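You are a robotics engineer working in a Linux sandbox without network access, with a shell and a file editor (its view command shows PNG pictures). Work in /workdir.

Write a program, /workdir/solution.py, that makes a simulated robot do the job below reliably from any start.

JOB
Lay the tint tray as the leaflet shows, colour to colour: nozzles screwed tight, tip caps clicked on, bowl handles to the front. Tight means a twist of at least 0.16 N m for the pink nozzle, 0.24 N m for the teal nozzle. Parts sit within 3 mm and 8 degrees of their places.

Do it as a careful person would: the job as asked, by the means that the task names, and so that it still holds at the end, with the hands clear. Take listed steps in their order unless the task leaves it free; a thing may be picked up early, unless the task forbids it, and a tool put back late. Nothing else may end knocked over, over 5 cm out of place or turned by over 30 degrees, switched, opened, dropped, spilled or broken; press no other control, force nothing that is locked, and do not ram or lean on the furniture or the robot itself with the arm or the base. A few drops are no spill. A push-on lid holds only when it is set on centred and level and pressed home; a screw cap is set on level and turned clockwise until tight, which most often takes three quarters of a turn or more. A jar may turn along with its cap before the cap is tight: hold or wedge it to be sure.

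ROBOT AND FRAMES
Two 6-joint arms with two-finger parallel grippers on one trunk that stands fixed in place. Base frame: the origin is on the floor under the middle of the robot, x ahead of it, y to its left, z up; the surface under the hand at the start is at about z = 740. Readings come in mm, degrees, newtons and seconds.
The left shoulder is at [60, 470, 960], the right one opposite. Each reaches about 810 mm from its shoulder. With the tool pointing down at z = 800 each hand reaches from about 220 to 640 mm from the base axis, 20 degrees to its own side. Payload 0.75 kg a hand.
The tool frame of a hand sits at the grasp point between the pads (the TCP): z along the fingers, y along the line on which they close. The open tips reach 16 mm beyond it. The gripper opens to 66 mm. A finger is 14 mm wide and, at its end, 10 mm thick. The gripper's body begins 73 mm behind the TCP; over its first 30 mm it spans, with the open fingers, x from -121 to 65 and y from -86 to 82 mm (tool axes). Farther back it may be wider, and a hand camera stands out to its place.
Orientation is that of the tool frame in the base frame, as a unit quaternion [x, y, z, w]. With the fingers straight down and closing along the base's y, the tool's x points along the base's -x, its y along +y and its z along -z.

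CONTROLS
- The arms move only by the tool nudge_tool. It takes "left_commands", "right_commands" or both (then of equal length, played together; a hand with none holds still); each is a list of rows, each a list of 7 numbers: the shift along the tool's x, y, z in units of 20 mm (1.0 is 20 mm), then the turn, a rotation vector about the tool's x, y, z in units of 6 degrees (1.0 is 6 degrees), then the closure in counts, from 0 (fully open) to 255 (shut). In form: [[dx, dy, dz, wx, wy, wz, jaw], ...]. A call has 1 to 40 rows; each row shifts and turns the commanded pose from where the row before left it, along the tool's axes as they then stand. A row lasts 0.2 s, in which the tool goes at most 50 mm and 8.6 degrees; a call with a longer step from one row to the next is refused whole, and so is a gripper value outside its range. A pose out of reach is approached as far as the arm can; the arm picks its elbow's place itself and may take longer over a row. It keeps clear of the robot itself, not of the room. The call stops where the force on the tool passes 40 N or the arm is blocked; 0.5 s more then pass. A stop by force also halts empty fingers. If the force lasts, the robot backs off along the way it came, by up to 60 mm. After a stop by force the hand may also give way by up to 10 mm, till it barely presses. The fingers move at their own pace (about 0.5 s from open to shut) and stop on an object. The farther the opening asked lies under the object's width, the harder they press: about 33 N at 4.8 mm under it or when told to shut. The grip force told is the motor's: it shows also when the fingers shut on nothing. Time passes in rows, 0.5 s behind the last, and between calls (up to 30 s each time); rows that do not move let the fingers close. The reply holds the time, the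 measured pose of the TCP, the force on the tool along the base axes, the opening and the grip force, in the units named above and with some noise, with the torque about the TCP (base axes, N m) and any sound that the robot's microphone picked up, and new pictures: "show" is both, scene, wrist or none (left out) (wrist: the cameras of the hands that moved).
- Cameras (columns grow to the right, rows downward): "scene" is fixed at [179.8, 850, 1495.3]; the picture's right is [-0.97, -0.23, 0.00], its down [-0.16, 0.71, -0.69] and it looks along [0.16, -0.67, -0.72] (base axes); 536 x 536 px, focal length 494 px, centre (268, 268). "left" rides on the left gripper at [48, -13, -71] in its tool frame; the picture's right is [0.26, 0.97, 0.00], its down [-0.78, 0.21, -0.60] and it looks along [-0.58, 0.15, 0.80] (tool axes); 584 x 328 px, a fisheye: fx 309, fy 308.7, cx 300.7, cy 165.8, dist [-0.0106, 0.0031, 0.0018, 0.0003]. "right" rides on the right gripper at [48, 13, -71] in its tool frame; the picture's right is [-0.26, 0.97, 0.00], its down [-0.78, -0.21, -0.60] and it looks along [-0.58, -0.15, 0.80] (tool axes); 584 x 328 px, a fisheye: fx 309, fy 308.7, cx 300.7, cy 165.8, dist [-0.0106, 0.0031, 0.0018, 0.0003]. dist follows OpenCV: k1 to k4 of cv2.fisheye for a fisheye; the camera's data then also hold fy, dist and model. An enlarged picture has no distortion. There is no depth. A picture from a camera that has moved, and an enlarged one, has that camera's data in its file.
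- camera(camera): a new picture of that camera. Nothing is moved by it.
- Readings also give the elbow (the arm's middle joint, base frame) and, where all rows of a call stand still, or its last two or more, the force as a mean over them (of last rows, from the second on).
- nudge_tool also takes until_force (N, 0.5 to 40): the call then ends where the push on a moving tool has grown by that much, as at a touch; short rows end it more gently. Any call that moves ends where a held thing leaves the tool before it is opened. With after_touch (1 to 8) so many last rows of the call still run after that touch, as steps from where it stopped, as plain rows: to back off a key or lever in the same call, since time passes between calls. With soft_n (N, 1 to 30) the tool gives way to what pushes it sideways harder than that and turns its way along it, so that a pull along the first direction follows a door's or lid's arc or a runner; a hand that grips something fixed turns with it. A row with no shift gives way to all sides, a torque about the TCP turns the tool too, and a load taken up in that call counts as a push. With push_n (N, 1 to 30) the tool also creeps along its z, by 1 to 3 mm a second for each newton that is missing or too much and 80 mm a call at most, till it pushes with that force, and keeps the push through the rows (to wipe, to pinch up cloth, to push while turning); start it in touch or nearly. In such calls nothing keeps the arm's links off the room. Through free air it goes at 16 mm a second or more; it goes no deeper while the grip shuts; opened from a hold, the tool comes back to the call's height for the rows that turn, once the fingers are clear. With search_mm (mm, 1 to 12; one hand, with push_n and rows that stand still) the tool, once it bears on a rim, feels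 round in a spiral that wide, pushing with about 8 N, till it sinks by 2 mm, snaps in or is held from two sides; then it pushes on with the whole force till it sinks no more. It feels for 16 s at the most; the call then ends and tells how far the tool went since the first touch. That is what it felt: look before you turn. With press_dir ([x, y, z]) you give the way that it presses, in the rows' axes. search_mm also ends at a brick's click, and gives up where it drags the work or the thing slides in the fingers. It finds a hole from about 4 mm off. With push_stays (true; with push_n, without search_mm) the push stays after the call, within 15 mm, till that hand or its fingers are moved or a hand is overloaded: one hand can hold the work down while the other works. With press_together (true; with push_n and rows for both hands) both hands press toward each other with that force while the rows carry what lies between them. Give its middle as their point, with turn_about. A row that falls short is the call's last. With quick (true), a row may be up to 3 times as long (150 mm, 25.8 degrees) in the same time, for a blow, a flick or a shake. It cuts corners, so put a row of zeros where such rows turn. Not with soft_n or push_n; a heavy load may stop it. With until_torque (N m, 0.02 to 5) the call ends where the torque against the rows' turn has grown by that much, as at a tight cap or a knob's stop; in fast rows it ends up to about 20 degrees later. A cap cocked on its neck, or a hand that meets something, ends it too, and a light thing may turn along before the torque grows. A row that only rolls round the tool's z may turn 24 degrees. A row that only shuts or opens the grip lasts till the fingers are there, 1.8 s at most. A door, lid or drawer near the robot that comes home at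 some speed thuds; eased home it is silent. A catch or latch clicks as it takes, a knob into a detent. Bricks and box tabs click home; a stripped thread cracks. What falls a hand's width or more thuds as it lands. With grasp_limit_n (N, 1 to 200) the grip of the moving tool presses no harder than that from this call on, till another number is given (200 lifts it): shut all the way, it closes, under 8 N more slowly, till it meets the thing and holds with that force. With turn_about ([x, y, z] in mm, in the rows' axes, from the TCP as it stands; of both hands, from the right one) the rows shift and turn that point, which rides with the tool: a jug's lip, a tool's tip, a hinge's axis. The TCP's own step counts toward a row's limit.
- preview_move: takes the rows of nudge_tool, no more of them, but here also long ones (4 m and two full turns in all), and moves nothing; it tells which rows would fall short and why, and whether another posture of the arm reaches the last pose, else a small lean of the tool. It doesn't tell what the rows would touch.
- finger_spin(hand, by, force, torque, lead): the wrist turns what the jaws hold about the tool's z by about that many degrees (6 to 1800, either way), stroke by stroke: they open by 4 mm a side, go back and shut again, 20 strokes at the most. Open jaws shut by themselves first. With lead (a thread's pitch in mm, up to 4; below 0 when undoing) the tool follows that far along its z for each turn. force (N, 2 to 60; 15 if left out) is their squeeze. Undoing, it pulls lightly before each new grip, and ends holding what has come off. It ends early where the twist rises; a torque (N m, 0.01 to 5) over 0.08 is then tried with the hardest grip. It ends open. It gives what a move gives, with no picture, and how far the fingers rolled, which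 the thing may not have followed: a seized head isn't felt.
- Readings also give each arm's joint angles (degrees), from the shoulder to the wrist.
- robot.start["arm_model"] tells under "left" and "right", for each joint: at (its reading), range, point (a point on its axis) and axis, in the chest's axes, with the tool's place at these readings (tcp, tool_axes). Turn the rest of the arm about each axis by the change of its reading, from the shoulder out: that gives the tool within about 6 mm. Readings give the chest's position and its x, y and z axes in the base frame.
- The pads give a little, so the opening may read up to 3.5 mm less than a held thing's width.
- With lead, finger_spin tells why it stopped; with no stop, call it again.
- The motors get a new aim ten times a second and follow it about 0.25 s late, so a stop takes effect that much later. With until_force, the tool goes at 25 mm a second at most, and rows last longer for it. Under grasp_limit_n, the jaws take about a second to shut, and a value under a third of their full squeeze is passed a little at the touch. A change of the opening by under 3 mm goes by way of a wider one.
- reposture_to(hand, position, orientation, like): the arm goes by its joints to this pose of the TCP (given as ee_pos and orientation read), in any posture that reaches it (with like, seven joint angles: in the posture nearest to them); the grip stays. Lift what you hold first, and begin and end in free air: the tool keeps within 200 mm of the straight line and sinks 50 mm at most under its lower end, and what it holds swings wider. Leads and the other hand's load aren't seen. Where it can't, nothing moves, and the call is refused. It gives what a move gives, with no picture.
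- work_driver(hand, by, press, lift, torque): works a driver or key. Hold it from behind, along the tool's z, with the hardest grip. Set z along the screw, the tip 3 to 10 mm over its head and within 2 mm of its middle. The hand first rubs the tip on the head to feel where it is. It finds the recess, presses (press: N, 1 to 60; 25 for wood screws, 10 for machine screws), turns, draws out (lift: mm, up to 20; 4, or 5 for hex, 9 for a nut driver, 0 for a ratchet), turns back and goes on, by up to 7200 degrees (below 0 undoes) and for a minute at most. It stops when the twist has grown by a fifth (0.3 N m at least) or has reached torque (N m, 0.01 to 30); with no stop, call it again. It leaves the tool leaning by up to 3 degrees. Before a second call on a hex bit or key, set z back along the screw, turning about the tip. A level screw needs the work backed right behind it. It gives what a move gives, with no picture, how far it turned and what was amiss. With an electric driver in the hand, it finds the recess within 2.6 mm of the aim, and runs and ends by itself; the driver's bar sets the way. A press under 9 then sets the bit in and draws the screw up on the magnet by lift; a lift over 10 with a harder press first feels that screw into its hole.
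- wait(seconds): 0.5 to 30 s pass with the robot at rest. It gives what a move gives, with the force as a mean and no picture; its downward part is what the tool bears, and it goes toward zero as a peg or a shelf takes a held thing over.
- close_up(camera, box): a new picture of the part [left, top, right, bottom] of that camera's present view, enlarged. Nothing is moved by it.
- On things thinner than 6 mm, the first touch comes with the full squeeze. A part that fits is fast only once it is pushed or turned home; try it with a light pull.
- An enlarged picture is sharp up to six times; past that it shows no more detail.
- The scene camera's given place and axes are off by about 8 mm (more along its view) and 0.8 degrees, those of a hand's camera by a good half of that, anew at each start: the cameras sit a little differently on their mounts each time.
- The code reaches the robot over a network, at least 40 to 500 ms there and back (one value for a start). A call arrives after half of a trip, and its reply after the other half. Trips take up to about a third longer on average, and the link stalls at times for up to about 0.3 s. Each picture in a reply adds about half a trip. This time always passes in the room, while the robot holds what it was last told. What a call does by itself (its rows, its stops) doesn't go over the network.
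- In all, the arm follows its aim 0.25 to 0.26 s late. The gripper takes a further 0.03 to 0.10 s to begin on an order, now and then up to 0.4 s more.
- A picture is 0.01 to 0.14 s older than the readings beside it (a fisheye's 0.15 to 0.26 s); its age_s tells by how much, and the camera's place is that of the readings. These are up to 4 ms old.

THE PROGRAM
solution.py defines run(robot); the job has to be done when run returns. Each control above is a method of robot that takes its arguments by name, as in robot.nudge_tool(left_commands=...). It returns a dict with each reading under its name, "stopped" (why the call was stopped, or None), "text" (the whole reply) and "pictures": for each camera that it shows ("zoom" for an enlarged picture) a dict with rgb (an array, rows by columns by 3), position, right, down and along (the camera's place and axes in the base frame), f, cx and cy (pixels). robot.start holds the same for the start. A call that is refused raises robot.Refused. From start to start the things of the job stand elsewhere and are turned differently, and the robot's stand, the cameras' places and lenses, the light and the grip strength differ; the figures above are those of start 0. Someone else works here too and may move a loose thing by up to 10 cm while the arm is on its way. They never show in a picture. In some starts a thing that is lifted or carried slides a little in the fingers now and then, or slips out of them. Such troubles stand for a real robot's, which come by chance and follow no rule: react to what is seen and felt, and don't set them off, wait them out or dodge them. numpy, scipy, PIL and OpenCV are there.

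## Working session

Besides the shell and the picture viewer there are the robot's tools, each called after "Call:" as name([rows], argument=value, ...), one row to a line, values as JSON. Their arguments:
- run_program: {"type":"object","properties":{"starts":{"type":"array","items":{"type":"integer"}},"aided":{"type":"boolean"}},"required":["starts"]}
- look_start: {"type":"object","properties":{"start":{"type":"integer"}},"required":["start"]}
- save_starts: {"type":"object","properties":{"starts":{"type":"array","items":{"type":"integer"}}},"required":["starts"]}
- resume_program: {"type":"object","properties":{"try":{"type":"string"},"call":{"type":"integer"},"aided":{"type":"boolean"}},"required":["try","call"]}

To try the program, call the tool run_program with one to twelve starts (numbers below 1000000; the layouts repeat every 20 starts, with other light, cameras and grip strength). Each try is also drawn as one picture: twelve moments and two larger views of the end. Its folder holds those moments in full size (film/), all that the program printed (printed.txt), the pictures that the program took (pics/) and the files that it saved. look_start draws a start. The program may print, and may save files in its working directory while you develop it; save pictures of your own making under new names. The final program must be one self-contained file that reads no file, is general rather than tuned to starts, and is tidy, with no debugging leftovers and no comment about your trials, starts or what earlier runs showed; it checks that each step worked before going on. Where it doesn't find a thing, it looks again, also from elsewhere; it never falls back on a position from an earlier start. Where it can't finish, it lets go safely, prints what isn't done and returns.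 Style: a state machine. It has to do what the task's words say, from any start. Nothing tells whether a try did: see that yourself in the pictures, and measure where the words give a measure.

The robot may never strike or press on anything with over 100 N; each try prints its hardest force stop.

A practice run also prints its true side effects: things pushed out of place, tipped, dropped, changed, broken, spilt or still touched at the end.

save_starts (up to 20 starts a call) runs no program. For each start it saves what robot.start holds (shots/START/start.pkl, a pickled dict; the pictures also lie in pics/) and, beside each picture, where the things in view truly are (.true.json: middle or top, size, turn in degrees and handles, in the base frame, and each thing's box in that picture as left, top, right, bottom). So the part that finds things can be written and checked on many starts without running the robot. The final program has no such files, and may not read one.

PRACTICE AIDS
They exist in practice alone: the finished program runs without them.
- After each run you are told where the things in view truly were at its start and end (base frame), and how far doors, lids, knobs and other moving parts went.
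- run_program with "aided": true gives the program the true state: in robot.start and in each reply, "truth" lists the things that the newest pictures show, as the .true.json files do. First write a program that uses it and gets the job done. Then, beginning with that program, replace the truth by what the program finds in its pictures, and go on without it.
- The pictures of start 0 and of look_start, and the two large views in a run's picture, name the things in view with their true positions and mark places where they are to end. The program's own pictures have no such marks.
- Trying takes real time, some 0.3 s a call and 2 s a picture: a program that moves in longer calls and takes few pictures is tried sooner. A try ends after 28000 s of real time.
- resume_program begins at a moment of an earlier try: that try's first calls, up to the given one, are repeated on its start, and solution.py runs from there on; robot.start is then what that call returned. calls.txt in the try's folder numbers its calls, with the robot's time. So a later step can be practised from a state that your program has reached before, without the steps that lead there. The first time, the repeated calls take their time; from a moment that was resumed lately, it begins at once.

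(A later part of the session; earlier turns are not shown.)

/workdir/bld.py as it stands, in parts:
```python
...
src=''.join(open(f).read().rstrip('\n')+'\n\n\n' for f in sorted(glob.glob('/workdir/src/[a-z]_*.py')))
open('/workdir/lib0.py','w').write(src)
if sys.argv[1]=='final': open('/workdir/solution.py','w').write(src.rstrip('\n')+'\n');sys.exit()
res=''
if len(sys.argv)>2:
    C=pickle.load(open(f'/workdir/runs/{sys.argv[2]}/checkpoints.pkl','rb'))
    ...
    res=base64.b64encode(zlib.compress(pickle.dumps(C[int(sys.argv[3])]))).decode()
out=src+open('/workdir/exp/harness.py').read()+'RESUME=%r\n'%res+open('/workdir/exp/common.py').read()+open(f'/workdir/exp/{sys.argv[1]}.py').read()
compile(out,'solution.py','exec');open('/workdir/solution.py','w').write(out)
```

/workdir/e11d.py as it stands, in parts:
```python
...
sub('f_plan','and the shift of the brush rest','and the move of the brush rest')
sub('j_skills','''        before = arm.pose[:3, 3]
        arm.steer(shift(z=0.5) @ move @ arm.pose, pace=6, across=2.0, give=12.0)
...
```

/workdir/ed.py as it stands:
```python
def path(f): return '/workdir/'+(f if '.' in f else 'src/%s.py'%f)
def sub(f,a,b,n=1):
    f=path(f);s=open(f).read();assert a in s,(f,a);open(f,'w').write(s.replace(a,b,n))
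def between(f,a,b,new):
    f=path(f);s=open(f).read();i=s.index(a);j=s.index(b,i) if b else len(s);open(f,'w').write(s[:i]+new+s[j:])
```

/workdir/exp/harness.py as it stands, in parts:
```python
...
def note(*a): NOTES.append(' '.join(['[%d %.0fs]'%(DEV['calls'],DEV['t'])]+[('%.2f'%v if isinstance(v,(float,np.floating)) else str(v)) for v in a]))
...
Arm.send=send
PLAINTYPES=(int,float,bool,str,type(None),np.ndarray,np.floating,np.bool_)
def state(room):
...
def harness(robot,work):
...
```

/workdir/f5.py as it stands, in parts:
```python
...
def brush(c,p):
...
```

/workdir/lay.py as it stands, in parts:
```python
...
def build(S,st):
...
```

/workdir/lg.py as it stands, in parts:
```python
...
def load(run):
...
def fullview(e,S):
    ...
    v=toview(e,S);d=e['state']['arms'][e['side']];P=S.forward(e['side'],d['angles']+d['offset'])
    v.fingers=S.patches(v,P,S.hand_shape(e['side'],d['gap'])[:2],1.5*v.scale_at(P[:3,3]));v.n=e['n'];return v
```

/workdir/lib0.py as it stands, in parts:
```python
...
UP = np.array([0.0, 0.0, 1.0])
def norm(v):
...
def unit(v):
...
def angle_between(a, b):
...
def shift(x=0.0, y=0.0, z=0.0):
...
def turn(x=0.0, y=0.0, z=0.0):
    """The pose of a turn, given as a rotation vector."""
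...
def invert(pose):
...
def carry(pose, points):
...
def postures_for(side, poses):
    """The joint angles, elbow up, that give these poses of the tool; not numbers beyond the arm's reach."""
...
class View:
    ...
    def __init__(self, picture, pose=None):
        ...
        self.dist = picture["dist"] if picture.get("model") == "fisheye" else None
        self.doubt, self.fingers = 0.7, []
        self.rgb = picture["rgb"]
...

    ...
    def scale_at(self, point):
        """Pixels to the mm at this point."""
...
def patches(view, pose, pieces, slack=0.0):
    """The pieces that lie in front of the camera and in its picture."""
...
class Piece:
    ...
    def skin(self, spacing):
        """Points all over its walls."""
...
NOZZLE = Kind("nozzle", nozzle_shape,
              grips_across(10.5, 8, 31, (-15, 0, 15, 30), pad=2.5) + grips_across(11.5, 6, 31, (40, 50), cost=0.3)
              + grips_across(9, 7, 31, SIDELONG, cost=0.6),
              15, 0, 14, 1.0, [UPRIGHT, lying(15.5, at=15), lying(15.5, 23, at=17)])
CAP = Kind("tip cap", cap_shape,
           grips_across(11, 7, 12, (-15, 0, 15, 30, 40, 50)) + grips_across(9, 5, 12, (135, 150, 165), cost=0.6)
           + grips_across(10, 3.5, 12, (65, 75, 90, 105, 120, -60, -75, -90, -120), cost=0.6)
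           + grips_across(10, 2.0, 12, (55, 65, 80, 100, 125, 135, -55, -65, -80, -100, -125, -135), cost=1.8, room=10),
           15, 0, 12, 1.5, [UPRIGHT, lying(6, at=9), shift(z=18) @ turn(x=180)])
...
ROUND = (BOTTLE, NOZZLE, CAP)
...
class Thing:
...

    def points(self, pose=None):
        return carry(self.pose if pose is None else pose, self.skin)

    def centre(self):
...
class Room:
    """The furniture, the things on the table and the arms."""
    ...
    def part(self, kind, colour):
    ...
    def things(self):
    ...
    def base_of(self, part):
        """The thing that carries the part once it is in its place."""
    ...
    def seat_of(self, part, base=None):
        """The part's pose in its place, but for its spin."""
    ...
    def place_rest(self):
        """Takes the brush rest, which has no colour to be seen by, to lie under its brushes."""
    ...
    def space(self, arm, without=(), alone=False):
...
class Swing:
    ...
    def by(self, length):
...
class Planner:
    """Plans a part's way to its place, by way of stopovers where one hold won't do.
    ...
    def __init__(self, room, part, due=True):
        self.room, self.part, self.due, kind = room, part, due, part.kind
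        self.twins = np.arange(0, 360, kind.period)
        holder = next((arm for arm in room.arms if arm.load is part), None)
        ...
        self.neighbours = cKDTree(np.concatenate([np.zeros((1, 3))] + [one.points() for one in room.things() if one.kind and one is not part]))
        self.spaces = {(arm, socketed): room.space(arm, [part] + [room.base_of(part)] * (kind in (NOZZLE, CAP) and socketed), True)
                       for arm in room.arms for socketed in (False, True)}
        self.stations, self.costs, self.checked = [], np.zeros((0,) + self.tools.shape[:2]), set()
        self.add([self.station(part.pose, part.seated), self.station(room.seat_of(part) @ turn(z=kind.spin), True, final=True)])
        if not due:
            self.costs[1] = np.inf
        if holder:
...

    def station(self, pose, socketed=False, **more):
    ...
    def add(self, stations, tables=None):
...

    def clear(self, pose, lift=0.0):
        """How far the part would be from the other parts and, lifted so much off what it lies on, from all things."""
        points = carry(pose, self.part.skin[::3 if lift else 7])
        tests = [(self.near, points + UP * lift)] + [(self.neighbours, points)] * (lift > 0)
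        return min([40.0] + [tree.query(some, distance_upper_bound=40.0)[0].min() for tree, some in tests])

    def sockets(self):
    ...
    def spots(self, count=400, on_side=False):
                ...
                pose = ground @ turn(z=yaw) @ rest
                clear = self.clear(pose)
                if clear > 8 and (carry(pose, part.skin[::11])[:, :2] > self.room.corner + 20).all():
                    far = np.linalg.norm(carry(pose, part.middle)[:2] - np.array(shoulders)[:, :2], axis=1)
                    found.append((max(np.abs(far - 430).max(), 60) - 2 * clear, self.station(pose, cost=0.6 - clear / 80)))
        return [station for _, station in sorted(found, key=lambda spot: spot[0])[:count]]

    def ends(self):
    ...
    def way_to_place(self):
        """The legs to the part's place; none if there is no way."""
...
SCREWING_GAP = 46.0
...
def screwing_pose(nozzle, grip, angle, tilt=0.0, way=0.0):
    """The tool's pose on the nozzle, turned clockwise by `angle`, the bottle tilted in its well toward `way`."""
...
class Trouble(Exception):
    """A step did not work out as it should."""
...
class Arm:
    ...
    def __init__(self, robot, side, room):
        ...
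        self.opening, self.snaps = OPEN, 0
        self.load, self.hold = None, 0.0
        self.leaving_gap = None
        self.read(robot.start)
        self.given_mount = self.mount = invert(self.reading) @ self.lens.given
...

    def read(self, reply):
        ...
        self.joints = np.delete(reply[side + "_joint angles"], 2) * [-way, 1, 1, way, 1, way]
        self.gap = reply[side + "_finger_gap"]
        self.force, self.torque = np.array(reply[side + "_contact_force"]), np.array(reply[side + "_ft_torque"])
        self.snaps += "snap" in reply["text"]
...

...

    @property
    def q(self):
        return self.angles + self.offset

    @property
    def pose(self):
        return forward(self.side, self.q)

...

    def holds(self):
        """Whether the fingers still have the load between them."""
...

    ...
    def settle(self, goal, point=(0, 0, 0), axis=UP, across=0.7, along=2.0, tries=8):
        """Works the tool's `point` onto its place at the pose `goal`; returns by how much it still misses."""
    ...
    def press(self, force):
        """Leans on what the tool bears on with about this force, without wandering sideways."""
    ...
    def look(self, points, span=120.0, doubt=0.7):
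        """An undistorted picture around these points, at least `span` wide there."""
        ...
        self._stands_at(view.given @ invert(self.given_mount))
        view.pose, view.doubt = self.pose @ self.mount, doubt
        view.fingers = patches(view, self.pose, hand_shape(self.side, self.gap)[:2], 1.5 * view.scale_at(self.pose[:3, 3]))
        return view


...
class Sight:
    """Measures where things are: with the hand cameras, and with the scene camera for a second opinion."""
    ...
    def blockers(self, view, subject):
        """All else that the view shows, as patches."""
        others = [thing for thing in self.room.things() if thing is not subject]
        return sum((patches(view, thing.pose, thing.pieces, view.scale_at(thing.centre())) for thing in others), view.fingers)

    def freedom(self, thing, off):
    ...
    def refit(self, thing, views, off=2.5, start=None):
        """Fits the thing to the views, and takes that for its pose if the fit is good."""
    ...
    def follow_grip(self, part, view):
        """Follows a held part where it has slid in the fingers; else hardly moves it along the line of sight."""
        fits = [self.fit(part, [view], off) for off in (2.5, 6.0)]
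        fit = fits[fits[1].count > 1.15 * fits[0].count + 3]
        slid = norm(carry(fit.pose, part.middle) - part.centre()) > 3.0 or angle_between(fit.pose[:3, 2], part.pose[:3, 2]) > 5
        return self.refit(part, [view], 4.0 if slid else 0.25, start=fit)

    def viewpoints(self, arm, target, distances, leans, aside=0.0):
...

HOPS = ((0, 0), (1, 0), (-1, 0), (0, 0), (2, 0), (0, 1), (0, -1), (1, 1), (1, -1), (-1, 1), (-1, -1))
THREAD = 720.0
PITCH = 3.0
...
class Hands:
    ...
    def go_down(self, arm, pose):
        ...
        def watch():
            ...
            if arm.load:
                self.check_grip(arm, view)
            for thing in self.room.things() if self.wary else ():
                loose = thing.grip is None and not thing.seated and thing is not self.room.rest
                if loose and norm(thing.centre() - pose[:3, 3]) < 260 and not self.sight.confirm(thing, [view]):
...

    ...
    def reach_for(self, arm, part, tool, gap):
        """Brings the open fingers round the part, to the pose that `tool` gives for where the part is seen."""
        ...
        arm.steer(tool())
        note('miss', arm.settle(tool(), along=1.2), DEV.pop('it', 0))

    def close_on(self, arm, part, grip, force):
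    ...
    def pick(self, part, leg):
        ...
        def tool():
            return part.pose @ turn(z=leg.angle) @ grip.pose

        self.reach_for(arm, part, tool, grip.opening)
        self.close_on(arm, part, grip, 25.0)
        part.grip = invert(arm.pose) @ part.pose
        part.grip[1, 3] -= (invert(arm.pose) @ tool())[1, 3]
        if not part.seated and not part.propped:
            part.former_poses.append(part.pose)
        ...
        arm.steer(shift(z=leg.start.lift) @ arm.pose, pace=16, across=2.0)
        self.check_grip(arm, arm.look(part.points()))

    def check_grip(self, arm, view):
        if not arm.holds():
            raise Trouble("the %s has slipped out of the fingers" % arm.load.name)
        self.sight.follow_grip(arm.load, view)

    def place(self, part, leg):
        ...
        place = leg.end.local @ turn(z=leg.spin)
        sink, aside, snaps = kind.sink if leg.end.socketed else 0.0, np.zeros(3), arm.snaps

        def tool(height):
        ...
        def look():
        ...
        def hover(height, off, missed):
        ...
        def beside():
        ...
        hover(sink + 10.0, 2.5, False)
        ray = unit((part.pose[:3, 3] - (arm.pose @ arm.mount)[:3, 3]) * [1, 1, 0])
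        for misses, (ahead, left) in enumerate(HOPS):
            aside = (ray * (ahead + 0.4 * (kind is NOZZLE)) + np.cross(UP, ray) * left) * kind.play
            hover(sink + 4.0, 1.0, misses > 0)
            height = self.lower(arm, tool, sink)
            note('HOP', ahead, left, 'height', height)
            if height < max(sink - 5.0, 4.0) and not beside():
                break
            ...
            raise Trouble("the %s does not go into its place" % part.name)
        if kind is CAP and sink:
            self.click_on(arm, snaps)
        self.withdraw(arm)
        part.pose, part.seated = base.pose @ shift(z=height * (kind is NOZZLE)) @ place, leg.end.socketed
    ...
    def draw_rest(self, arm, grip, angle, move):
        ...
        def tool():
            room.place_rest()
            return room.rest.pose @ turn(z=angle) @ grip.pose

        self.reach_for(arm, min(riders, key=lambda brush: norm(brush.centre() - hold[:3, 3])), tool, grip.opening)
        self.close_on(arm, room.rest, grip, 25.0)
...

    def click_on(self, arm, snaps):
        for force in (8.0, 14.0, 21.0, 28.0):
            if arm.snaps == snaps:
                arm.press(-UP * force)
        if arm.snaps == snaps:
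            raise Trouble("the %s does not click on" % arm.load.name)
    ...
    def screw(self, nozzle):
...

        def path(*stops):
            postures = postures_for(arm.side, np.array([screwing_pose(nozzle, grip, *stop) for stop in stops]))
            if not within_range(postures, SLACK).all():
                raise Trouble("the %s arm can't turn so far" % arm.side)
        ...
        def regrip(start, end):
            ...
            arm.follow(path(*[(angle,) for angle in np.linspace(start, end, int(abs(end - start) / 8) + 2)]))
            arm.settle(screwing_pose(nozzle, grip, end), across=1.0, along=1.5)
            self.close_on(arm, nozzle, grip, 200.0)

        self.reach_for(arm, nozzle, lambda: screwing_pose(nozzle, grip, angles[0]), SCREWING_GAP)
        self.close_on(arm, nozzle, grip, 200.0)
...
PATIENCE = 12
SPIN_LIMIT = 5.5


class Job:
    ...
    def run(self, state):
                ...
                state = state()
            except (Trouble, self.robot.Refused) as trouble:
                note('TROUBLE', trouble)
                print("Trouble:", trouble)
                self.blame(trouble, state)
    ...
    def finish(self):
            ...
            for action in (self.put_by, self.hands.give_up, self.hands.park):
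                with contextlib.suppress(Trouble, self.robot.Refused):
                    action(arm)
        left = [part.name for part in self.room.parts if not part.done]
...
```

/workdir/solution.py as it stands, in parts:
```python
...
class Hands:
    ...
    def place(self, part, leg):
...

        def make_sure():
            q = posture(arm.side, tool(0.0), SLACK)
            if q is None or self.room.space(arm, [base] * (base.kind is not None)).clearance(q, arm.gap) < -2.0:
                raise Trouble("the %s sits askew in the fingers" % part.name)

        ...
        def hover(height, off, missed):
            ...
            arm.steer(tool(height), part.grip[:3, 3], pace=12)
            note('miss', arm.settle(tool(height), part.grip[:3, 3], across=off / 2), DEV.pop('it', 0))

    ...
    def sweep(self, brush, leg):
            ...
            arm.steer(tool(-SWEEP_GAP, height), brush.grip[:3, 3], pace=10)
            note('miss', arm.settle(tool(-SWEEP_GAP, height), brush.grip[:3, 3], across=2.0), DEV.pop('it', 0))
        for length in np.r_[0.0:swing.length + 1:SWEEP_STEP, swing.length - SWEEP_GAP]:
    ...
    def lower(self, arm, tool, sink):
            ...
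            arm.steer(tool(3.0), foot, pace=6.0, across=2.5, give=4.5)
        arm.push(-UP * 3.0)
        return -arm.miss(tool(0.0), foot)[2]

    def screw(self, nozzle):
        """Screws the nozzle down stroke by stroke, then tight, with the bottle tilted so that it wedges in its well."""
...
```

View /workdir/pics/t.png

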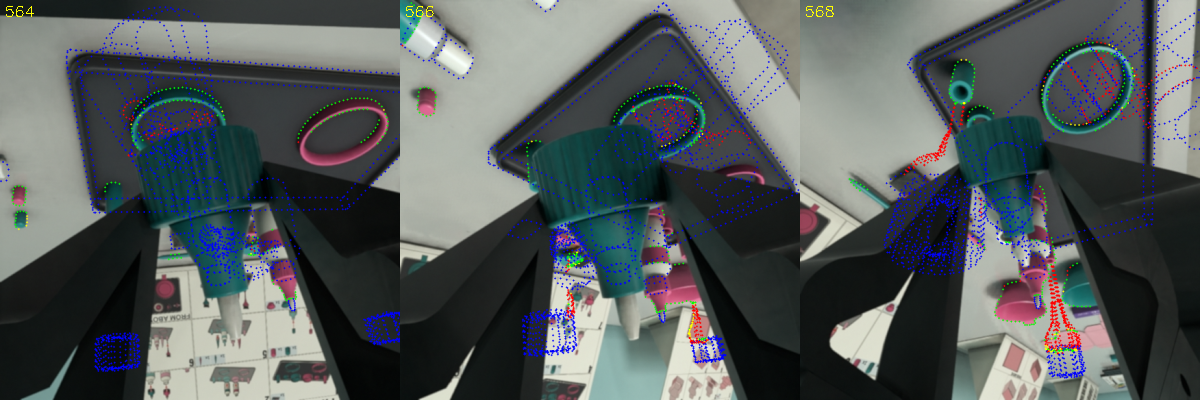

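```bash
cd /workdir && export OMP_NUM_THREADS=1 && cat > e12a.py <<'E'
from ed import *
# held part as a blocker where it was when the picture was taken
sub('b_view',"self.doubt, self.fingers = 0.7, []","self.doubt, self.fingers, self.load, self.tool = 0.7, [], None, None")
sub('g_arm',"view.pose, view.doubt = self.pose @ self.mount, doubt","view.pose, view.doubt, view.load, view.tool = self.pose @ self.mount, doubt, self.load, self.pose")
sub('h_sight','''        others = [thing for thing in self.room.things() if thing is not subject]
        return sum((patches(view, thing.pose, thing.pieces, view.scale_at(thing.centre())) for thing in others), view.fingers)
''','''        poses = {thing: view.tool @ thing.grip if thing is view.load and thing.grip is not None else thing.pose
                 for thing in self.room.things() if thing is not subject}
        return sum((patches(view, pose, thing.pieces, view.scale_at(pose[:3, 3])) for thing, pose in poses.items()), view.fingers)
''')
sub('h_sight','''        fits = [self.fit(part, [view], off) for off in (2.5, 6.0)]
        fit = fits[fits[1].count > 1.15 * fits[0].count + 3]
        slid = norm(carry(fit.pose, part.middle) - part.centre()) > 3.0 or angle_between(fit.pose[:3, 2], part.pose[:3, 2]) > 5
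        return self.refit(part, [view], 4.0 if slid else 0.25, start=fit)
''','''        starts = [self.fit(part, [view], off) for off in (1.0, 2.5, 6.0)]
        still = max((self.fit(part, [view], 0.25, start) for start in starts[:2]), key=lambda fit: fit.count)
        slid = max((self.fit(part, [view], 4.0, start) for start in starts[1:]), key=lambda fit: fit.count)
        if slid.count > 1.15 * still.count + 5 and slid.support > 0.55:
            return self.refit(part, [view], 4.0, slid)
        if still.denied and self.follow_swivel(part, view):
            return self.refit(part, [view], 2.5)
        return self.refit(part, [view], 0.25, still)

    def follow_swivel(self, part, view):
        """Whether a held part is seen to have swivelled far between the pads; it is given that pose."""
        grip, pose, fits = part.grip, part.pose, {}
        for angle in range(20, 360, 20):
            part.grip = shift(4, 0, 10) @ turn(y=angle) @ shift(-4, 0, -10) @ grip
            part.pose = view.tool @ part.grip
            fits[angle] = self.fit(part, [view], 4.0)
        best = max(fits.values(), key=lambda fit: fit.count * fit.support)
        seen = best.count >= 18 and best.support > 0.7
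        note('  swivel', best.count, best.support)
        part.grip, part.pose = (invert(view.tool) @ best.pose, best.pose) if seen else (grip, pose)
        return seen
''')
# planner
sub('f_plan','''        self.room, self.part, self.due, kind = room, part, due, part.kind
''','''        base, kind = room.base_of(part), part.kind
        self.room, self.part, self.due = room, part, due and (base is room.tray or base.done)
''')
sub('f_plan','''room.space(arm, [part] + [room.base_of(part)] * (kind in (NOZZLE, CAP) and socketed), True)''','''room.space(arm, [part] + [base] * (kind in (NOZZLE, CAP) and socketed), True)''')
sub('f_plan','''        self.add([self.station(part.pose, part.seated), self.station(room.seat_of(part) @ turn(z=kind.spin), True, final=True)])
        if not due:
''','''        seat = (part.pose, False) if base.pose is None else (room.seat_of(part) @ turn(z=kind.spin), True)
        self.add([self.station(part.pose, part.seated), self.station(*seat, final=True)])
        if not self.due:
''')
sub('f_plan','''        points = carry(pose, self.part.skin[::3 if lift else 7])
        tests = [(self.near, points + UP * lift)] + [(self.neighbours, points)] * (lift > 0)
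        return min([40.0] + [tree.query(some, distance_upper_bound=40.0)[0].min() for tree, some in tests])
''','''        for stride in (11, 1):
            points = carry(pose, self.part.skin[::stride])
            tests = [(self.near, points + UP * lift)] + [(self.neighbours, points)] * (lift > 0)
            least = min([40.0] + [tree.query(some, distance_upper_bound=40.0)[0].min() for tree, some in tests])
            if not 8.0 < least < 30.0:
                break
        return least
'''.replace('stride','every'))
# arm
sub('g_arm',"        self.load, self.hold = None, 0.0\n","        self.load, self.hold = None, 0.0\n        self.squints = [0.0]\n")
sub('g_arm',"        self.gap = reply[side + \"_finger_gap\"]\n","        self.gap, self.clock = reply[side + \"_finger_gap\"], reply[\"time_s\"]\n")
sub('g_arm','''    def holds(self):''','''    @property
    def squint(self):
        """From the tool to midway between the pads, as the camera has seen it on the parts held so far."""
        return shift(y=np.median(self.squints))

    def holds(self):''')
# skills
sub('j_skills','''HOPS = ((0, 0), (1, 0), (-1, 0), (0, 0), (2, 0), (0, 1), (0, -1), (1, 1), (1, -1), (-1, 1), (-1, -1))
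''','''HOPS = ((0, 0), (1, 0), (-1, 0), (0, 1), (0, -1), (2, 0), (0, 0), (-2, 0), (1.3, 1.3), (1.3, -1.3), (-1.3, 1.3), (-1.3, -1.3))
SEEN_TOO_FAR = {NOZZLE: 1.0, CAP: 1.8}
''')
sub('j_skills','''        note('miss', arm.settle(tool(), along=1.2), DEV.pop('it', 0))
''','''        miss = arm.settle(tool(), along=1.2)
        note('miss', miss, DEV.pop('it', 0))
        if norm(miss) > 8.5:
            raise Trouble("the fingers do not get round the %s" % part.name)
''')
sub('j_skills','''            return part.pose @ turn(z=leg.angle) @ grip.pose

        self.reach_for(arm, part, tool, grip.opening)
        self.close_on(arm, part, grip, 25.0)
        part.grip = invert(arm.pose) @ part.pose
        part.grip[1, 3] -= (invert(arm.pose) @ tool())[1, 3]
''','''            return part.pose @ turn(z=leg.angle) @ grip.pose @ invert(arm.squint)

        self.reach_for(arm, part, tool, grip.opening)
        self.close_on(arm, part, grip, 25.0)
        part.grip = invert(arm.pose) @ part.pose
        part.grip[1, 3] -= (invert(arm.pose) @ tool())[1, 3]
''')
sub('j_skills','''        self.check_grip(arm, arm.look(part.points()))

    def check_grip(self, arm, view):
        if not arm.holds():
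            raise Trouble("the %s has slipped out of the fingers" % arm.load.name)
        self.sight.follow_grip(arm.load, view)
''','''        if self.check_grip(arm, arm.look(part.points())).support > 0.55 and part.kind in ROUND:
            arm.squints.append(np.clip(carry(part.grip, [0, 0, (grip.pose @ shift(4, 0, 10))[2, 3]])[1], -4.0, 4.0))
            note('squints', arm.squints)

    def check_grip(self, arm, view):
        if not arm.holds():
            raise Trouble("the %s has slipped out of the fingers" % arm.load.name)
        return self.sight.follow_grip(arm.load, view)
''')
sub('j_skills','''        sink, aside, snaps = kind.sink if leg.end.socketed else 0.0, np.zeros(3), arm.snaps
''','''        sink, aside, snaps, sightings = kind.sink if leg.end.socketed else 0.0, np.zeros(3), arm.snaps, []
''')
sub('j_skills','''110.0)
            self.check_grip(arm, view)
''','''110.0)
            sightings.append(not self.check_grip(arm, view).denied)
''')
sub('j_skills','''        ray = unit((part.pose[:3, 3] - (arm.pose @ arm.mount)[:3, 3]) * [1, 1, 0])
        for misses, (ahead, left) in enumerate(HOPS):
            aside = (ray * (ahead + 0.4 * (kind is NOZZLE)) + np.cross(UP, ray) * left) * kind.play
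            hover(sink + 4.0, 1.0, misses > 0)
''','''        ray = unit(part.pose[:3, 3] - (arm.pose @ arm.mount)[:3, 3]) * [1, 1, 0]
        for misses, (ahead, left) in enumerate(HOPS if sink else HOPS[:2]):
            aside = (unit(ray) * ahead + np.cross(UP, unit(ray)) * left) * kind.play + ray * SEEN_TOO_FAR.get(kind, 0.0)
            hover(sink + 4.0, 1.0, misses > 0)
            if kind is CAP and sink and not any(sightings[-2:]):
                raise Trouble("the %s is not seen well in the fingers" % part.name)
''')
sub('j_skills','''            if height < max(sink - 5.0, 4.0) and not beside():''','''            if height < (10.5 if kind is NOZZLE and sink else max(sink - 5.0, 4.0)) and not beside():''')
sub('j_skills','''        if kind is CAP and sink:
            self.click_on(arm, snaps)
''','''        if kind is CAP and sink:
            self.click_on(arm, snaps, height)
''')
sub('j_skills','''    def click_on(self, arm, snaps):
        for force in (8.0, 14.0, 21.0, 28.0):
            if arm.snaps == snaps:
                arm.press(-UP * force)
''','''    def click_on(self, arm, snaps, height):
        """Presses the held cap home till the click is heard, but no farther than its seat."""
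        floor = arm.pose[2, 3] - height - 4.0
        for force in (8.0, 14.0, 14.0 + 3.0 * min(arm.load.penalties.total(), 2)):
            if arm.snaps == snaps and arm.pose[2, 3] > floor:
                arm.press(-UP * force)
'''.replace('arm.load.penalties.total()','sum(arm.load.penalties.values())'))
sub('j_skills','''            return room.rest.pose @ turn(z=angle) @ grip.pose

        self.reach''','''            return room.rest.pose @ turn(z=angle) @ grip.pose @ invert(arm.squint)

        self.reach''')
sub('j_skills','''        def path(*stops):
            postures = postures_for(arm.side, np.array([screwing_pose(nozzle, grip, *stop) for stop in stops]))
''','''        def tool(*stop):
            return screwing_pose(nozzle, grip, *stop) @ invert(arm.squint)

        def path(*stops):
            postures = postures_for(arm.side, np.array([tool(*stop) for stop in stops]))
''')
sub('j_skills',"arm.settle(screwing_pose(nozzle, grip, end), across","arm.settle(tool(end), across")
sub('j_skills',"lambda: screwing_pose(nozzle, grip, angles[0]), SCREWING_GAP)","lambda: tool(angles[0]), SCREWING_GAP)")
# job
sub('l_job',"SPIN_LIMIT = 5.5\n","SPIN_LIMIT = 5.5\nTIME_LIMIT = 3600.0\n")
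sub('l_job','''            except (Trouble, self.robot.Refused) as trouble:
                note('TROUBLE', trouble)
''','''            except Exception as trouble:
                note('TROUBLE', trouble, '' if isinstance(trouble, Trouble) else 'CRASH ' + traceback.format_exc())
''')
sub('l_job','''        room.place_rest()
        open_parts''','''        if max(arm.clock for arm in room.arms) > TIME_LIMIT:
            return self.finish
        room.place_rest()
        open_parts''')
sub('l_job',"contextlib.suppress(Trouble, self.robot.Refused):\n                    action","contextlib.suppress(Exception):\n                    action")
E
python e12a.py && python bld.py z1 && python names.py lib0.py; grep -n "class A" -A12 lay.py | head -30; python st.py 037 | grep -oE "(bow|tub|bru):[^|]*°" | grep -v '~' | sed 's/:.* / /' | sort | tr '\n' ' '
```

```text
undefined {'note': 1196, 'DEV': 1595, 'checkpoint': 2481, 'versus': 1787, 'dev_sweep': 2198, 'dev_log': 2289, 'traceback': 2443}
unused ['wrap', 'angle_between'] []
23:class A:
24-    def __init__(s,S,side): s.side=side;s.home=s.q=S.posture(side,S.HOMES[side]);s.load=None
25-def build(S,st):
26-    T=truths(st);room=S.Room();room.tray.pose=tpose(S,'tray',T['tint tray']);room.corner=corner(T);room.arms=[A(S,'left'),A(S,'right')]
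27-    if 'brush rest' in T: room.rest.pose=tpose(S,'rest',T['brush rest'])
28-    for p in room.parts:
29-        if tname(p) in T: p.pose=tpose(S,tname(p),T[tname(p)])
30-    return room
bow -0° bow -0° bow -0° bow -0° bow -1° bow -1° bow -1° bow 0° bow 0° bow 2° bow 3° bru -1° bru -1° bru -2° bru -4° bru -5° bru 0° bru 1° bru 1° bru 1° tub -0° tub -0° tub -1° tub -1° tub 0° tub 0° tub 0° tub 1° tub 1° tub 1° 
```

```bash
cd /workdir && export OMP_NUM_THREADS=1 && python - <<'E'
from ed import *
sub('g_arm',"view.fingers = patches(view, self.pose, hand_shape","view.fingers = patches(view, self.pose @ self.squint, hand_shape")
s=open('lg.py').read().replace("v.n=e['n'];return v","v.n=e['n'];v.tool=P;return v");open('lg.py','w').write(s)
E
python bld.py z1 && cat > g4.py <<'E'
import sys,glob,re,pickle,time,numpy as np,cv2,lib0 as S
from lg import *
room=S.Room();by={t.name:t for t in [room.tray,room.rest]+room.parts};sight=S.Sight.__new__(S.Sight);sight.room=room
out=[];S.note=lambda *a:out.append(a[1:]);ims=[];labs=[]
for r in sorted([f[:-8] for f in glob.glob('runs/03[4-7]*/log.pkl')]):
    L=pickle.load(open(r+'/log.pkl','rb'));V={e['n']:e for e in L if e['tag']=='view'}
    for l in open(r+'/notes.txt'):
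        m=re.match(r'\[(\d+) .*fit (\w+ [a-z ]+) DENIED n \[\s*\d+\] .*?(tilt true \S+)?( mine \S+)?$',l.strip())
        if not m or int(m[1]) not in V: continue
        e=V[int(m[1])]
        if e['side']=='scene' or e['state']['arms'][e['side']]['load']!=m[2]: continue
        e['rgb']=cv2.imdecode(np.frombuffer(e['png'],np.uint8),1);v=fullview(e,S)
        for k,d in e['state']['things'].items(): vars(by[k]).update(d)
        p=by[m[2]];v.load=p;out.clear();t=time.time();f=sight.follow_grip(p,v)
        print(r[7:8]+r[14:],m[1],m[2],m[3],'-> %d %.2f tilt %.0f'%(f.count,f.support,S.angle_between(p.pose[:3,2],S.UP)),[(a,round(b,2)) for a,b in out],'%.1fs'%(time.time()-t))
E
python g4.py
```

```text
543 540 teal tip cap tilt true 1 -> 13 0.50 tilt 1 [] 0.2s
543 586 pink tip cap tilt true 2 -> 21 0.81 tilt 2 [] 0.3s
543 589 pink tip cap tilt true 1 -> 22 0.79 tilt 1 [] 0.4s
543 593 pink tip cap tilt true 1 -> 15 0.71 tilt 1 [] 0.4s
543 608 pink tip cap tilt true 1 -> 16 0.73 tilt 1 [] 0.3s
549 896 teal bowl tilt true 5 -> 18 0.15 tilt 1 [(28, np.float64(0.22))] 1.7s
553 479 teal tip cap tilt true 1 -> 18 0.56 tilt 6 [] 0.2s
553 482 teal tip cap tilt true 0 -> 3 0.09 tilt 0 [(19, np.float64(0.49))] 1.0s
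553 1239 teal bowl tilt true 3 -> 39 0.32 tilt 0 [] 0.3s
644 1277 pink bowl tilt true 2 -> 15 0.25 tilt 18 [(18, np.float64(0.29))] 3.0s
655 1484 teal bowl tilt true 5 -> 18 0.16 tilt 1 [(24, np.float64(0.2))] 0.9s
660 537 teal tip cap tilt true 1 -> 8 0.28 tilt 1 [(16, np.float64(0.46))] 0.8s
667 645 teal tip cap tilt true 1 -> 13 0.48 tilt 1 [] 0.2s
667 1222 pink bowl tilt true 3 -> 62 0.78 tilt 4 [] 0.3s
672 331 teal nozzle tilt true 1 -> 40 0.56 tilt 1 [] 0.2s
672 333 teal nozzle tilt true 0 -> 42 1.00 tilt 0 [] 0.5s
672 931 teal tube tilt true 93 -> 39 0.71 tilt 94 [] 0.3s
727 708 teal tip cap tilt true 0 -> 13 0.38 tilt 0 [] 0.1s
727 710 teal tip cap tilt true 0 -> 12 0.67 tilt 0 [] 0.2s
727 825 pink tip cap tilt true 0 -> 8 0.29 tilt 1 [] 0.2s
727 828 pink tip cap tilt true 1 -> 24 0.60 tilt 1 [] 0.2s
727 835 pink tip cap tilt true 1 -> 23 0.62 tilt 2 [] 0.2s
727 1352 pink bowl tilt true 4 -> 61 0.71 tilt 5 [] 0.3s
735 807 teal tip cap tilt true 0 -> 18 0.51 tilt 1 [] 0.1s
735 1237 pink bowl tilt true 1 -> 63 0.78 tilt 1 [] 0.3s
750 632 teal tip cap tilt true 0 -> 21 0.60 tilt 1 [] 0.1s
751 399 pink bottle tilt true 1 -> 38 0.88 tilt 1 [] 0.3s
751 831 teal tip cap tilt true 1 -> 9 0.64 tilt 1 [] 0.2s
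751 881 teal tip cap tilt true 98 -> 1 0.05 tilt 0 [(9, np.float64(0.82))] 0.7s
751 882 teal tip cap tilt true 98 -> 27 1.00 tilt 95 [(23, np.float64(0.96))] 0.8s
751 887 teal tip cap tilt true 98 -> 24 0.96 tilt 94 [(20, np.float64(0.91))] 0.8s
751 928 teal tip cap tilt true 107 -> 0 0.00 tilt 0 [(4, np.float64(0.2))] 0.7s
751 929 teal tip cap tilt true 107 -> 1 0.02 tilt 0 [(5, np.float64(0.17))] 0.7s
751 932 teal tip cap tilt true 107 -> 0 0.00 tilt 0 [(4, np.float64(0.13))] 0.9s
751 972 teal tip cap tilt true 107 -> 3 0.08 tilt 0 [(13, np.float64(0.52))] 0.7s
751 977 teal tip cap tilt true 108 -> 1 0.03 tilt 1 [(7, np.float64(0.21))] 0.5s
758 246 teal brush tilt true 57 -> 42 0.28 tilt 58 [] 0.2s
758 675 pink bottle tilt true 1 -> 26 0.32 tilt 1 [] 0.5s
758 690 pink bottle tilt true 0 -> 22 0.28 tilt 1 [(47, np.float64(0.51))] 2.0s
758 707 pink bottle tilt true 1 -> 24 0.29 tilt 1 [(46, np.float64(0.47))] 2.1s
758 722 pink bottle tilt true 0 -> 22 0.27 tilt 1 [(46, np.float64(0.48))] 2.0s
758 754 pink bottle tilt true 1 -> 24 0.31 tilt 1 [] 0.5s
758 769 pink bottle tilt true 0 -> 20 0.25 tilt 1 [(47, np.float64(0.49))] 2.0s
758 784 pink bottle tilt true 1 -> 18 0.23 tilt 1 [(48, np.float64(0.52))] 2.0s
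758 799 pink bottle tilt true 1 -> 19 0.24 tilt 1 [(46, np.float64(0.49))] 2.1s
758 816 pink bottle tilt true 1 -> 17 0.21 tilt 1 [(48, np.float64(0.49))] 2.0s
758 1932 teal tube tilt true 94 -> 125 0.99 tilt 94 [] 0.3s
758 1943 teal tube tilt true 4 -> 63 0.59 tilt 4 [] 0.4s
```

```bash
cd /workdir && export OMP_NUM_THREADS=1 && cat > e12b.py <<'E'
from ed import *
import re
sub('j_skills',"        note('miss', miss, DEV.pop('it', 0))\n","")
sub('j_skills',"note('miss', arm.settle(tool(height), part.grip[:3, 3], across=off / 2), DEV.pop('it', 0))","arm.settle(tool(height), part.grip[:3, 3], across=off / 2)")
sub('j_skills',"note('miss', arm.settle(tool(-SWEEP_GAP, height), brush.grip[:3, 3], across=2.0), DEV.pop('it', 0))","arm.settle(tool(-SWEEP_GAP, height), brush.grip[:3, 3], across=2.0)")
sub('j_skills','''        miss = arm.settle(tool(), along=1.2)
        if norm(miss) > 8.5:''','''        if norm(arm.settle(tool(), along=1.2)) > 8.5:''')
sub('j_skills','''            if height < (10.5 if kind is NOZZLE and sink else max(sink - 5.0, 4.0)) and not beside():''','''            if height < max(sink - 5.0, 4.0) and not beside():''')
sub('j_skills','''        arm.push(-UP * 3.0)
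        return''','''        arm.push(-UP * 3.0)
        if sink and arm.load.kind is NOZZLE and sink - 5.5 < -arm.miss(tool(0.0), foot)[2] < sink - 2.5:
            arm.push(-UP * 7.0)
        return''')
sub('j_skills','''            make_sure()
            arm.steer(tool(height)''','''            make_sure()
            if norm(turn_of(tool(height) @ invert(arm.pose))) > 25.0:
                raise Trouble("the %s has swivelled in the fingers" % part.name)
            arm.steer(tool(height)''')
s=open('exp/harness.py').read()
s=s.replace("PLAINTYPES=","""_settle=Arm.settle
def settle(s,*a,**k):
    m=_settle(s,*a,**k);note('miss',m,DEV.pop('it',0));return m
Arm.settle=settle
PLAINTYPES=""");open('exp/harness.py','w').write(s)
s=open('bld.py').read()
s=s.replace("""if sys.argv[1]=='final': open('/workdir/solution.py','w').write(src.rstrip('\\n')+'\\n');sys.exit()""","""import re,ast
tidy=''.join(l for l in src.splitlines(True) if not re.match(r'\\s*(note\\(|DEV\\[|dev_log\\(|dev_sweep\\(|checkpoint\\()',l)).rstrip('\\n')+'\\n'
compile(tidy,'final.py','exec');open('/workdir/final.py','w').write(tidy)
if sys.argv[1]=='final': open('/workdir/solution.py','w').write(tidy);sys.exit()""")
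open('bld.py','w').write(s)
E
python e12b.py && python bld.py z1 && python names.py final.py; grep -n -E "note|DEV|dev_|versus" final.py; wc final.py; grep -n -B1 -A4 -E "^def (wrap|angle_between)" src/a_geom.py; head -32 final.py; cat p1.py
```

```text
undefined {}
unused ['wrap', 'angle_between', 'doubt_at'] []
  2615  15379 128409 final.py
31-
32:def wrap(angle):
33-    return (angle + 180.0) % 360.0 - 180.0
34-
35-
36:def angle_between(a, b):
37-    return float(np.degrees(np.arccos(np.clip(unit(a) @ unit(b), -1.0, 1.0))))
38-
39-
40-def frame(rotation=None, place=(0, 0, 0)):
"""Lays the tint tray: bottles, nozzles, tip caps, tubes, brushes and bowls, in the leaflet's order.

Units are mm, degrees and newtons; poses are 4 x 4 matrices in the base frame.
"""
import collections
import contextlib
import dataclasses
import functools
import itertools

import cv2
import numpy as np
from scipy.ndimage import gaussian_filter1d, maximum_filter1d, median_filter
from scipy.optimize import least_squares
from scipy.spatial import ConvexHull, cKDTree
from scipy.spatial.distance import cdist
from scipy.spatial.transform import Rotation

# ---------------------------------------------------------------- geometry

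UP = np.array([0.0, 0.0, 1.0])


def norm(v):
    return float(np.linalg.norm(v))


def unit(v):
    return np.asarray(v, float) / max(norm(v), 1e-9)


def wrap(angle):
import sys,time,os,numpy as np,lib0 as S
from lay import *
import dbg
WHY=os.environ.get('WHY','').split(',');ONLY=os.environ.get('ONLY')
def show(room,p,l):
    m=S.carry(S.invert(room.tray.pose)@l.end.pose,p.middle)
    return '%s%d%s'%(l.arm.side[0],p.kind.grips.index(l.grip),'' if 0 else '>s' if l.end.socketed else '>%d,%d,%d'%tuple(m))
def put(p,l): p.pose=l.end.pose@S.turn(z=l.spin);p.seated=l.end.socketed
for st in map(int,sys.argv[1:]):
    room=build(S,st);t=time.time();out=[]
    for p in room.parts:
        if p.kind is S.BRUSH and (not ONLY or 'brush' in ONLY):
            for l in S.plan_ahead(room,p):
                out.append('[%s %s %.0f]'%(p.name[0],show(room,p,l),l.cost));put(p,l)
    for kind in S.LEAFLET:
        todo=[p for p in room.parts if p.kind is kind];skip=ONLY and kind.name not in ONLY;skip or out.append('|'+kind.name[:3])
        while todo:
            p=todo[0] if skip else S.best_first(room,todo);todo.remove(p)
            if p.name in WHY: print(p.name,'here',p.centre().round());dbg.station(S,room,p,p.pose);os.environ.get('GOAL') and dbg.station(S,room,p,room.seat_of(p),range(p.kind.spin,360,p.kind.period),True)
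            if not skip:
                P=S.Planner(room,p);w=P.way_to_place()
                c='%.1f'%w[0].cost if w else 'FAIL(%d,%d)'%tuple(np.isfinite(P.costs[:2]).sum(axis=(1,2)))
                out.append(p.name[0]+':'+c+('('+' '.join(show(room,p,l) for l in w)+')' if len(w)>1 else ''))
            p.pose=room.seat_of(p)@S.turn(z=p.kind.spin);p.seated=p.done=True
    print(st,*out,'%.0fs'%(time.time()-t),flush=True)
```

```bash
cd /workdir && export OMP_NUM_THREADS=1 && python - <<'E'
s=open('bld.py').read()
s=s.replace("compile(tidy,","""tidy=re.sub(r'def (wrap|angle_between)\\(.*\\n.*\\n\\n\\n','',tidy);tidy=re.sub(r'    def doubt_at\\(.*\\n(.+\\n)+\\n','',tidy)
compile(tidy,""");open('bld.py','w').write(s)
E
python bld.py z1 && python names.py final.py; (timeout 500 python p1.py 1 5 6 8 > o1.txt 2>&1 &  timeout 500 python p1.py 14 16 19 18 > o2.txt 2>&1; wait); cat o1.txt o2.txt; sed -n '/    def pick/,/    def sweep/p' final.py | head -100
```

```text
undefined {}
unused [] []
1 |bot t:2.6 p:7.0 |noz p:4.4 t:2.8 |tip t:2.7 p:4.3(r1>-69,-139,16 l1>s) |tub p:5.8(r3>-37,-79,26 l0>s) t:6.1(r3>-38,-79,26 r0>s) |bru t:2.9 p:7.0(l50>-34,91,21 l20>s) |bow t:2.2 p:2.3 103s
5 [p l10>-29,88,21 6] |bot p:2.0 t:2.9 |noz p:2.9 t:2.5 |tip p:2.7 t:2.7 |tub t:7.3(r9>-38,-80,26 r18>s) p:7.8(r8>-37,-80,26 l2>s) |bru t:4.1 p:2.8 |bow t:2.2 p:2.3 78s
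6 |bot p:2.0 t:2.8 |noz t:2.4 p:2.9 |tip p:2.4 t:2.5 |tub p:6.6(r4>-38,-80,26 l7>s) t:7.3(r9>-38,-80,26 r18>s) |bru t:3.7 p:7.1(l52>-31,90,21 l13>s) |bow p:2.2 t:3.1 90s
14 [p l11>-29,88,21 6] |bot p:2.5 t:1.8 |noz t:2.9 p:3.8 |tip t:2.5 p:2.7 |tub p:5.9(r9>-38,-80,26 l0>s) t:6.0(r9>-37,-80,26 r0>s) |bru t:8.7 p:2.7 |bow p:2.2 t:2.5 98s
16 [p l10>-32,90,21 6] |bot p:1.9 t:2.9 |noz p:2.9 t:2.9 |tip t:2.1 p:2.4 |tub t:6.8(r5>-38,-80,26 r13>s) p:7.3(r8>-38,-80,26 l2>s) |bru p:2.8 t:4.1 |bow t:2.2 p:2.2 77s
19 |bot p:1.7 t:2.0 |noz p:2.3 t:3.3 |tip p:2.4 t:2.5 |tub p:8.3(l37>-38,-80,26 l14>s) t:9.0(r21>-30,-260,10 l14>s l30>s) |bru t:4.4 p:5.5 |bow p:2.4 t:2.8 282s
    def pick(self, part, leg):
        arm, grip = leg.arm, leg.grip

        def tool():
            return part.pose @ turn(z=leg.angle) @ grip.pose @ invert(arm.squint)

        self.reach_for(arm, part, tool, grip.opening)
        self.close_on(arm, part, grip, 25.0)
        part.grip = invert(arm.pose) @ part.pose
        part.grip[1, 3] -= (invert(arm.pose) @ tool())[1, 3]
        if not part.seated and not part.propped:
            part.former_poses.append(part.pose)
        arm.load, arm.hold, part.balks = part, arm.gap, 0
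        part.seated = part.fast = part.propped = False
        arm.steer(shift(z=leg.start.lift) @ arm.pose, pace=16, across=2.0)
        if self.check_grip(arm, arm.look(part.points())).support > 0.55 and part.kind in ROUND:
            arm.squints.append(np.clip(carry(part.grip, [0, 0, (grip.pose @ shift(4, 0, 10))[2, 3]])[1], -4.0, 4.0))

    def check_grip(self, arm, view):
        if not arm.holds():
            raise Trouble("the %s has slipped out of the fingers" % arm.load.name)
        return self.sight.follow_grip(arm.load, view)

    def place(self, part, leg):
        """Carries the held part to the leg's end, sets it down there and lets go."""
        arm, kind, base = leg.arm, part.kind, leg.end.base
        place = leg.end.local @ turn(z=leg.spin)
        sink, aside, snaps, sightings = kind.sink if leg.end.socketed else 0.0, np.zeros(3), arm.snaps, []

        def tool(height):
            return shift(*aside) @ base.pose @ shift(z=height) @ place @ invert(part.grip)

        def make_sure():
            q = posture(arm.side, tool(0.0), SLACK)
            if q is None or self.room.space(arm, [base] * (base.kind is not None)).clearance(q, arm.gap) < -2.0:
                raise Trouble("the %s sits askew in the fingers" % part.name)

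        def look():
            view = arm.look(np.r_[part.points(), part.points(base.pose @ place)], 110.0)
            sightings.append(not self.check_grip(arm, view).denied)
            return view

        def hover(height, off, missed):
            view = look()
            if off > 1 or base is self.room.tray:
                self.find_tray(arm, off)
            self.sight.refit(base, [view], 0.5)
            if sink and (kind in (BRUSH, BOWL) or missed and base is self.room.tray):
                self.sight.cross_check(part, view, base.pose @ place)
            make_sure()
            if norm(turn_of(tool(height) @ invert(arm.pose))) > 25.0:
                raise Trouble("the %s has swivelled in the fingers" % part.name)
            arm.steer(tool(height), part.grip[:3, 3], pace=12)
            arm.settle(tool(height), part.grip[:3, 3], across=off / 2)

        def beside():
            """Whether a brush, whose socket is narrow, is seen to have gone down outside it."""
            if kind is not BRUSH or not sink or not self.sight.cross_check(part, look(), base.pose @ place):
                return False
            return norm(carry(invert(base.pose @ place) @ part.pose, [0, 0, sink])[:2]) > 7.0

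        make_sure()
        self.go_down(arm, tool(leg.end.lift))
        hover(sink + 10.0, 2.5, False)
        ray = unit(part.pose[:3, 3] - (arm.pose @ arm.mount)[:3, 3]) * [1, 1, 0]
        for misses, (ahead, left) in enumerate(HOPS if sink else HOPS[:2]):
            aside = (unit(ray) * ahead + np.cross(UP, unit(ray)) * left) * kind.play + ray * SEEN_TOO_FAR.get(kind, 0.0)
            hover(sink + 4.0, 1.0, misses > 0)
            if kind is CAP and sink and not any(sightings[-2:]):
                raise Trouble("the %s is not seen well in the fingers" % part.name)
            height = self.lower(arm, tool, sink)
            if height < max(sink - 5.0, 4.0) and not beside():
                break
            arm.relax()
            arm.slide(shift(z=sink + 7.0 - height) @ arm.pose)
        else:
            raise Trouble("the %s does not go into its place" % part.name)
        if kind is CAP and sink:
            self.click_on(arm, snaps, height)
        self.withdraw(arm)
        part.pose, part.seated = base.pose @ shift(z=height * (kind is NOZZLE)) @ place, leg.end.socketed
        self.find_tray(arm, 1.5)
        if not self.sight.confirm(part, [arm.look(part.points())], 3.0 if not sink else 2.0 if kind is BRUSH else 1.0):
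            raise Moved("the %s is not seen where it was put" % part.name, part)

    def sweep(self, brush, leg):
    def pick(self):
        self.hands.pick(self.part, self.leg)
        return self.sweep if self.leg.end.swing else self.place

    def sweep(self):
```

```bash
cd /workdir && export OMP_NUM_THREADS=1 && cat > e12c.py <<'E'
from ed import *
sub('f_plan','''        for every in (11, 1):
            points = carry(pose, self.part.skin[::every])
            tests = [(self.near, points + UP * lift)] + [(self.neighbours, points)] * (lift > 0)
            least = min([40.0] + [tree.query(some, distance_upper_bound=40.0)[0].min() for tree, some in tests])
            if not 8.0 < least < 30.0:
                break
        return least
''','''        points = carry(pose, self.part.skin[::every])
        tests = [(self.near, points + UP * lift)] + [(self.neighbours, points)] * (lift > 0)
        return min([40.0] + [tree.query(some, distance_upper_bound=40.0)[0].min() for tree, some in tests])
''')
sub('f_plan',"def clear(self, pose, lift=0.0):","def clear(self, pose, lift=0.0, every=1):")
sub('f_plan',"clear = self.clear(pose)\n","clear = self.clear(pose, every=7)\n")
sub('f_plan','''        return [station for _, station in sorted(found, key=lambda spot: spot[0])[:count]]
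''','''        ranked = (station for _, station in sorted(found, key=lambda spot: spot[0]))
        return list(itertools.islice((station for station in ranked if self.clear(station.pose) > 7), count))
''')
sub('j_skills',"if kind is CAP and sink and not any(sightings[-2:]):","if kind is CAP and sink and not any(sightings[-2:]) and part.failures() < 3:")
sub('j_skills',"sum(arm.load.penalties.values())","arm.load.failures()")
sub('d_parts','''    def points(self, pose=None):''','''    def failures(self):
        return sum(self.penalties.values())

    def points(self, pose=None):''')
E
python e12c.py && python bld.py z1 && python names.py final.py; (ONLY=tube timeout 200 python p1.py 19 > o1.txt 2>&1 &  ONLY=bottle,nozzle timeout 200 python p1.py 18 > o2.txt 2>&1; wait); cat o1.txt o2.txt; df -h /workdir | tail -1; rm -f eps.pkl
```

```text
undefined {}
unused [] []
18 |bot t:2.0 p:FAIL(0,396) |noz t:2.9 p:5.5(r4>-89,-220,25 l1>s) 68s
/dev/vda        252G  6.5G   75G   8% /
```

```bash
cd /workdir && export OMP_NUM_THREADS=1 OPENBLAS_NUM_THREADS=1 && cat > p11.py <<'E'
import sys,time,cProfile,pstats,numpy as np,lib0 as S
from lay import *
room=build(S,19)
for p in room.parts:
    if p.kind in S.ROUND: p.pose=room.seat_of(p);p.seated=p.done=True
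p=room.part(S.TUBE,S.TEAL)
pr=cProfile.Profile();pr.enable();P=S.Planner(room,p);w=P.way_to_place();pr.disable()
print(len(P.stations),P.costs.shape,len(P.checked),[l.cost for l in w])
pstats.Stats(pr).sort_stats('cumtime').print_stats(14)
E
timeout 250 python p11.py | cut -c1-130 | grep -v '^$' | head -24
```

```text
474 (474, 806, 2) 4355 [np.float64(8.888526170305012), np.float64(5.289916765335639), np.float64(1.5)]
         2121755 function calls in 40.022 seconds
   Ordered by: cumulative time
   List reduced from 211 to 14 due to restriction <14>
   ncalls  tottime  percall  cumtime  percall filename:lineno(function)
        1    0.002    0.002   38.071   38.071 /workdir/lib0.py:1095(way_to_place)
        3   16.462    5.487   35.048   11.683 /workdir/lib0.py:1030(way)
    12206    0.072    0.000   15.598    0.001 /workdir/lib0.py:1022(check)
     4355    0.100    0.000   15.514    0.004 /workdir/lib0.py:995(crowding)
     4355    0.096    0.000   13.591    0.003 /workdir/lib0.py:892(crowding_cost)
     6122    2.156    0.000   13.494    0.002 /workdir/lib0.py:852(clearance)
   109739    6.569    0.000    6.569    0.000 {method 'reduce' of 'numpy.ufunc' objects}
     6122    1.493    0.000    5.420    0.001 /workdir/lib0.py:717(distance)
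    60983    0.199    0.000    5.145    0.000 {method 'min' of 'numpy.ndarray' objects}
     6097    3.727    0.001    3.727    0.001 {method 'reduceat' of 'numpy.ufunc' objects}
     5303    0.020    0.000    2.418    0.000 /workdir/lib0.py:918(approach)
     5303    0.167    0.000    2.398    0.000 /workdir/lib0.py:882(approach)
        1    0.023    0.023    1.952    1.952 /workdir/lib0.py:956(__init__)
```

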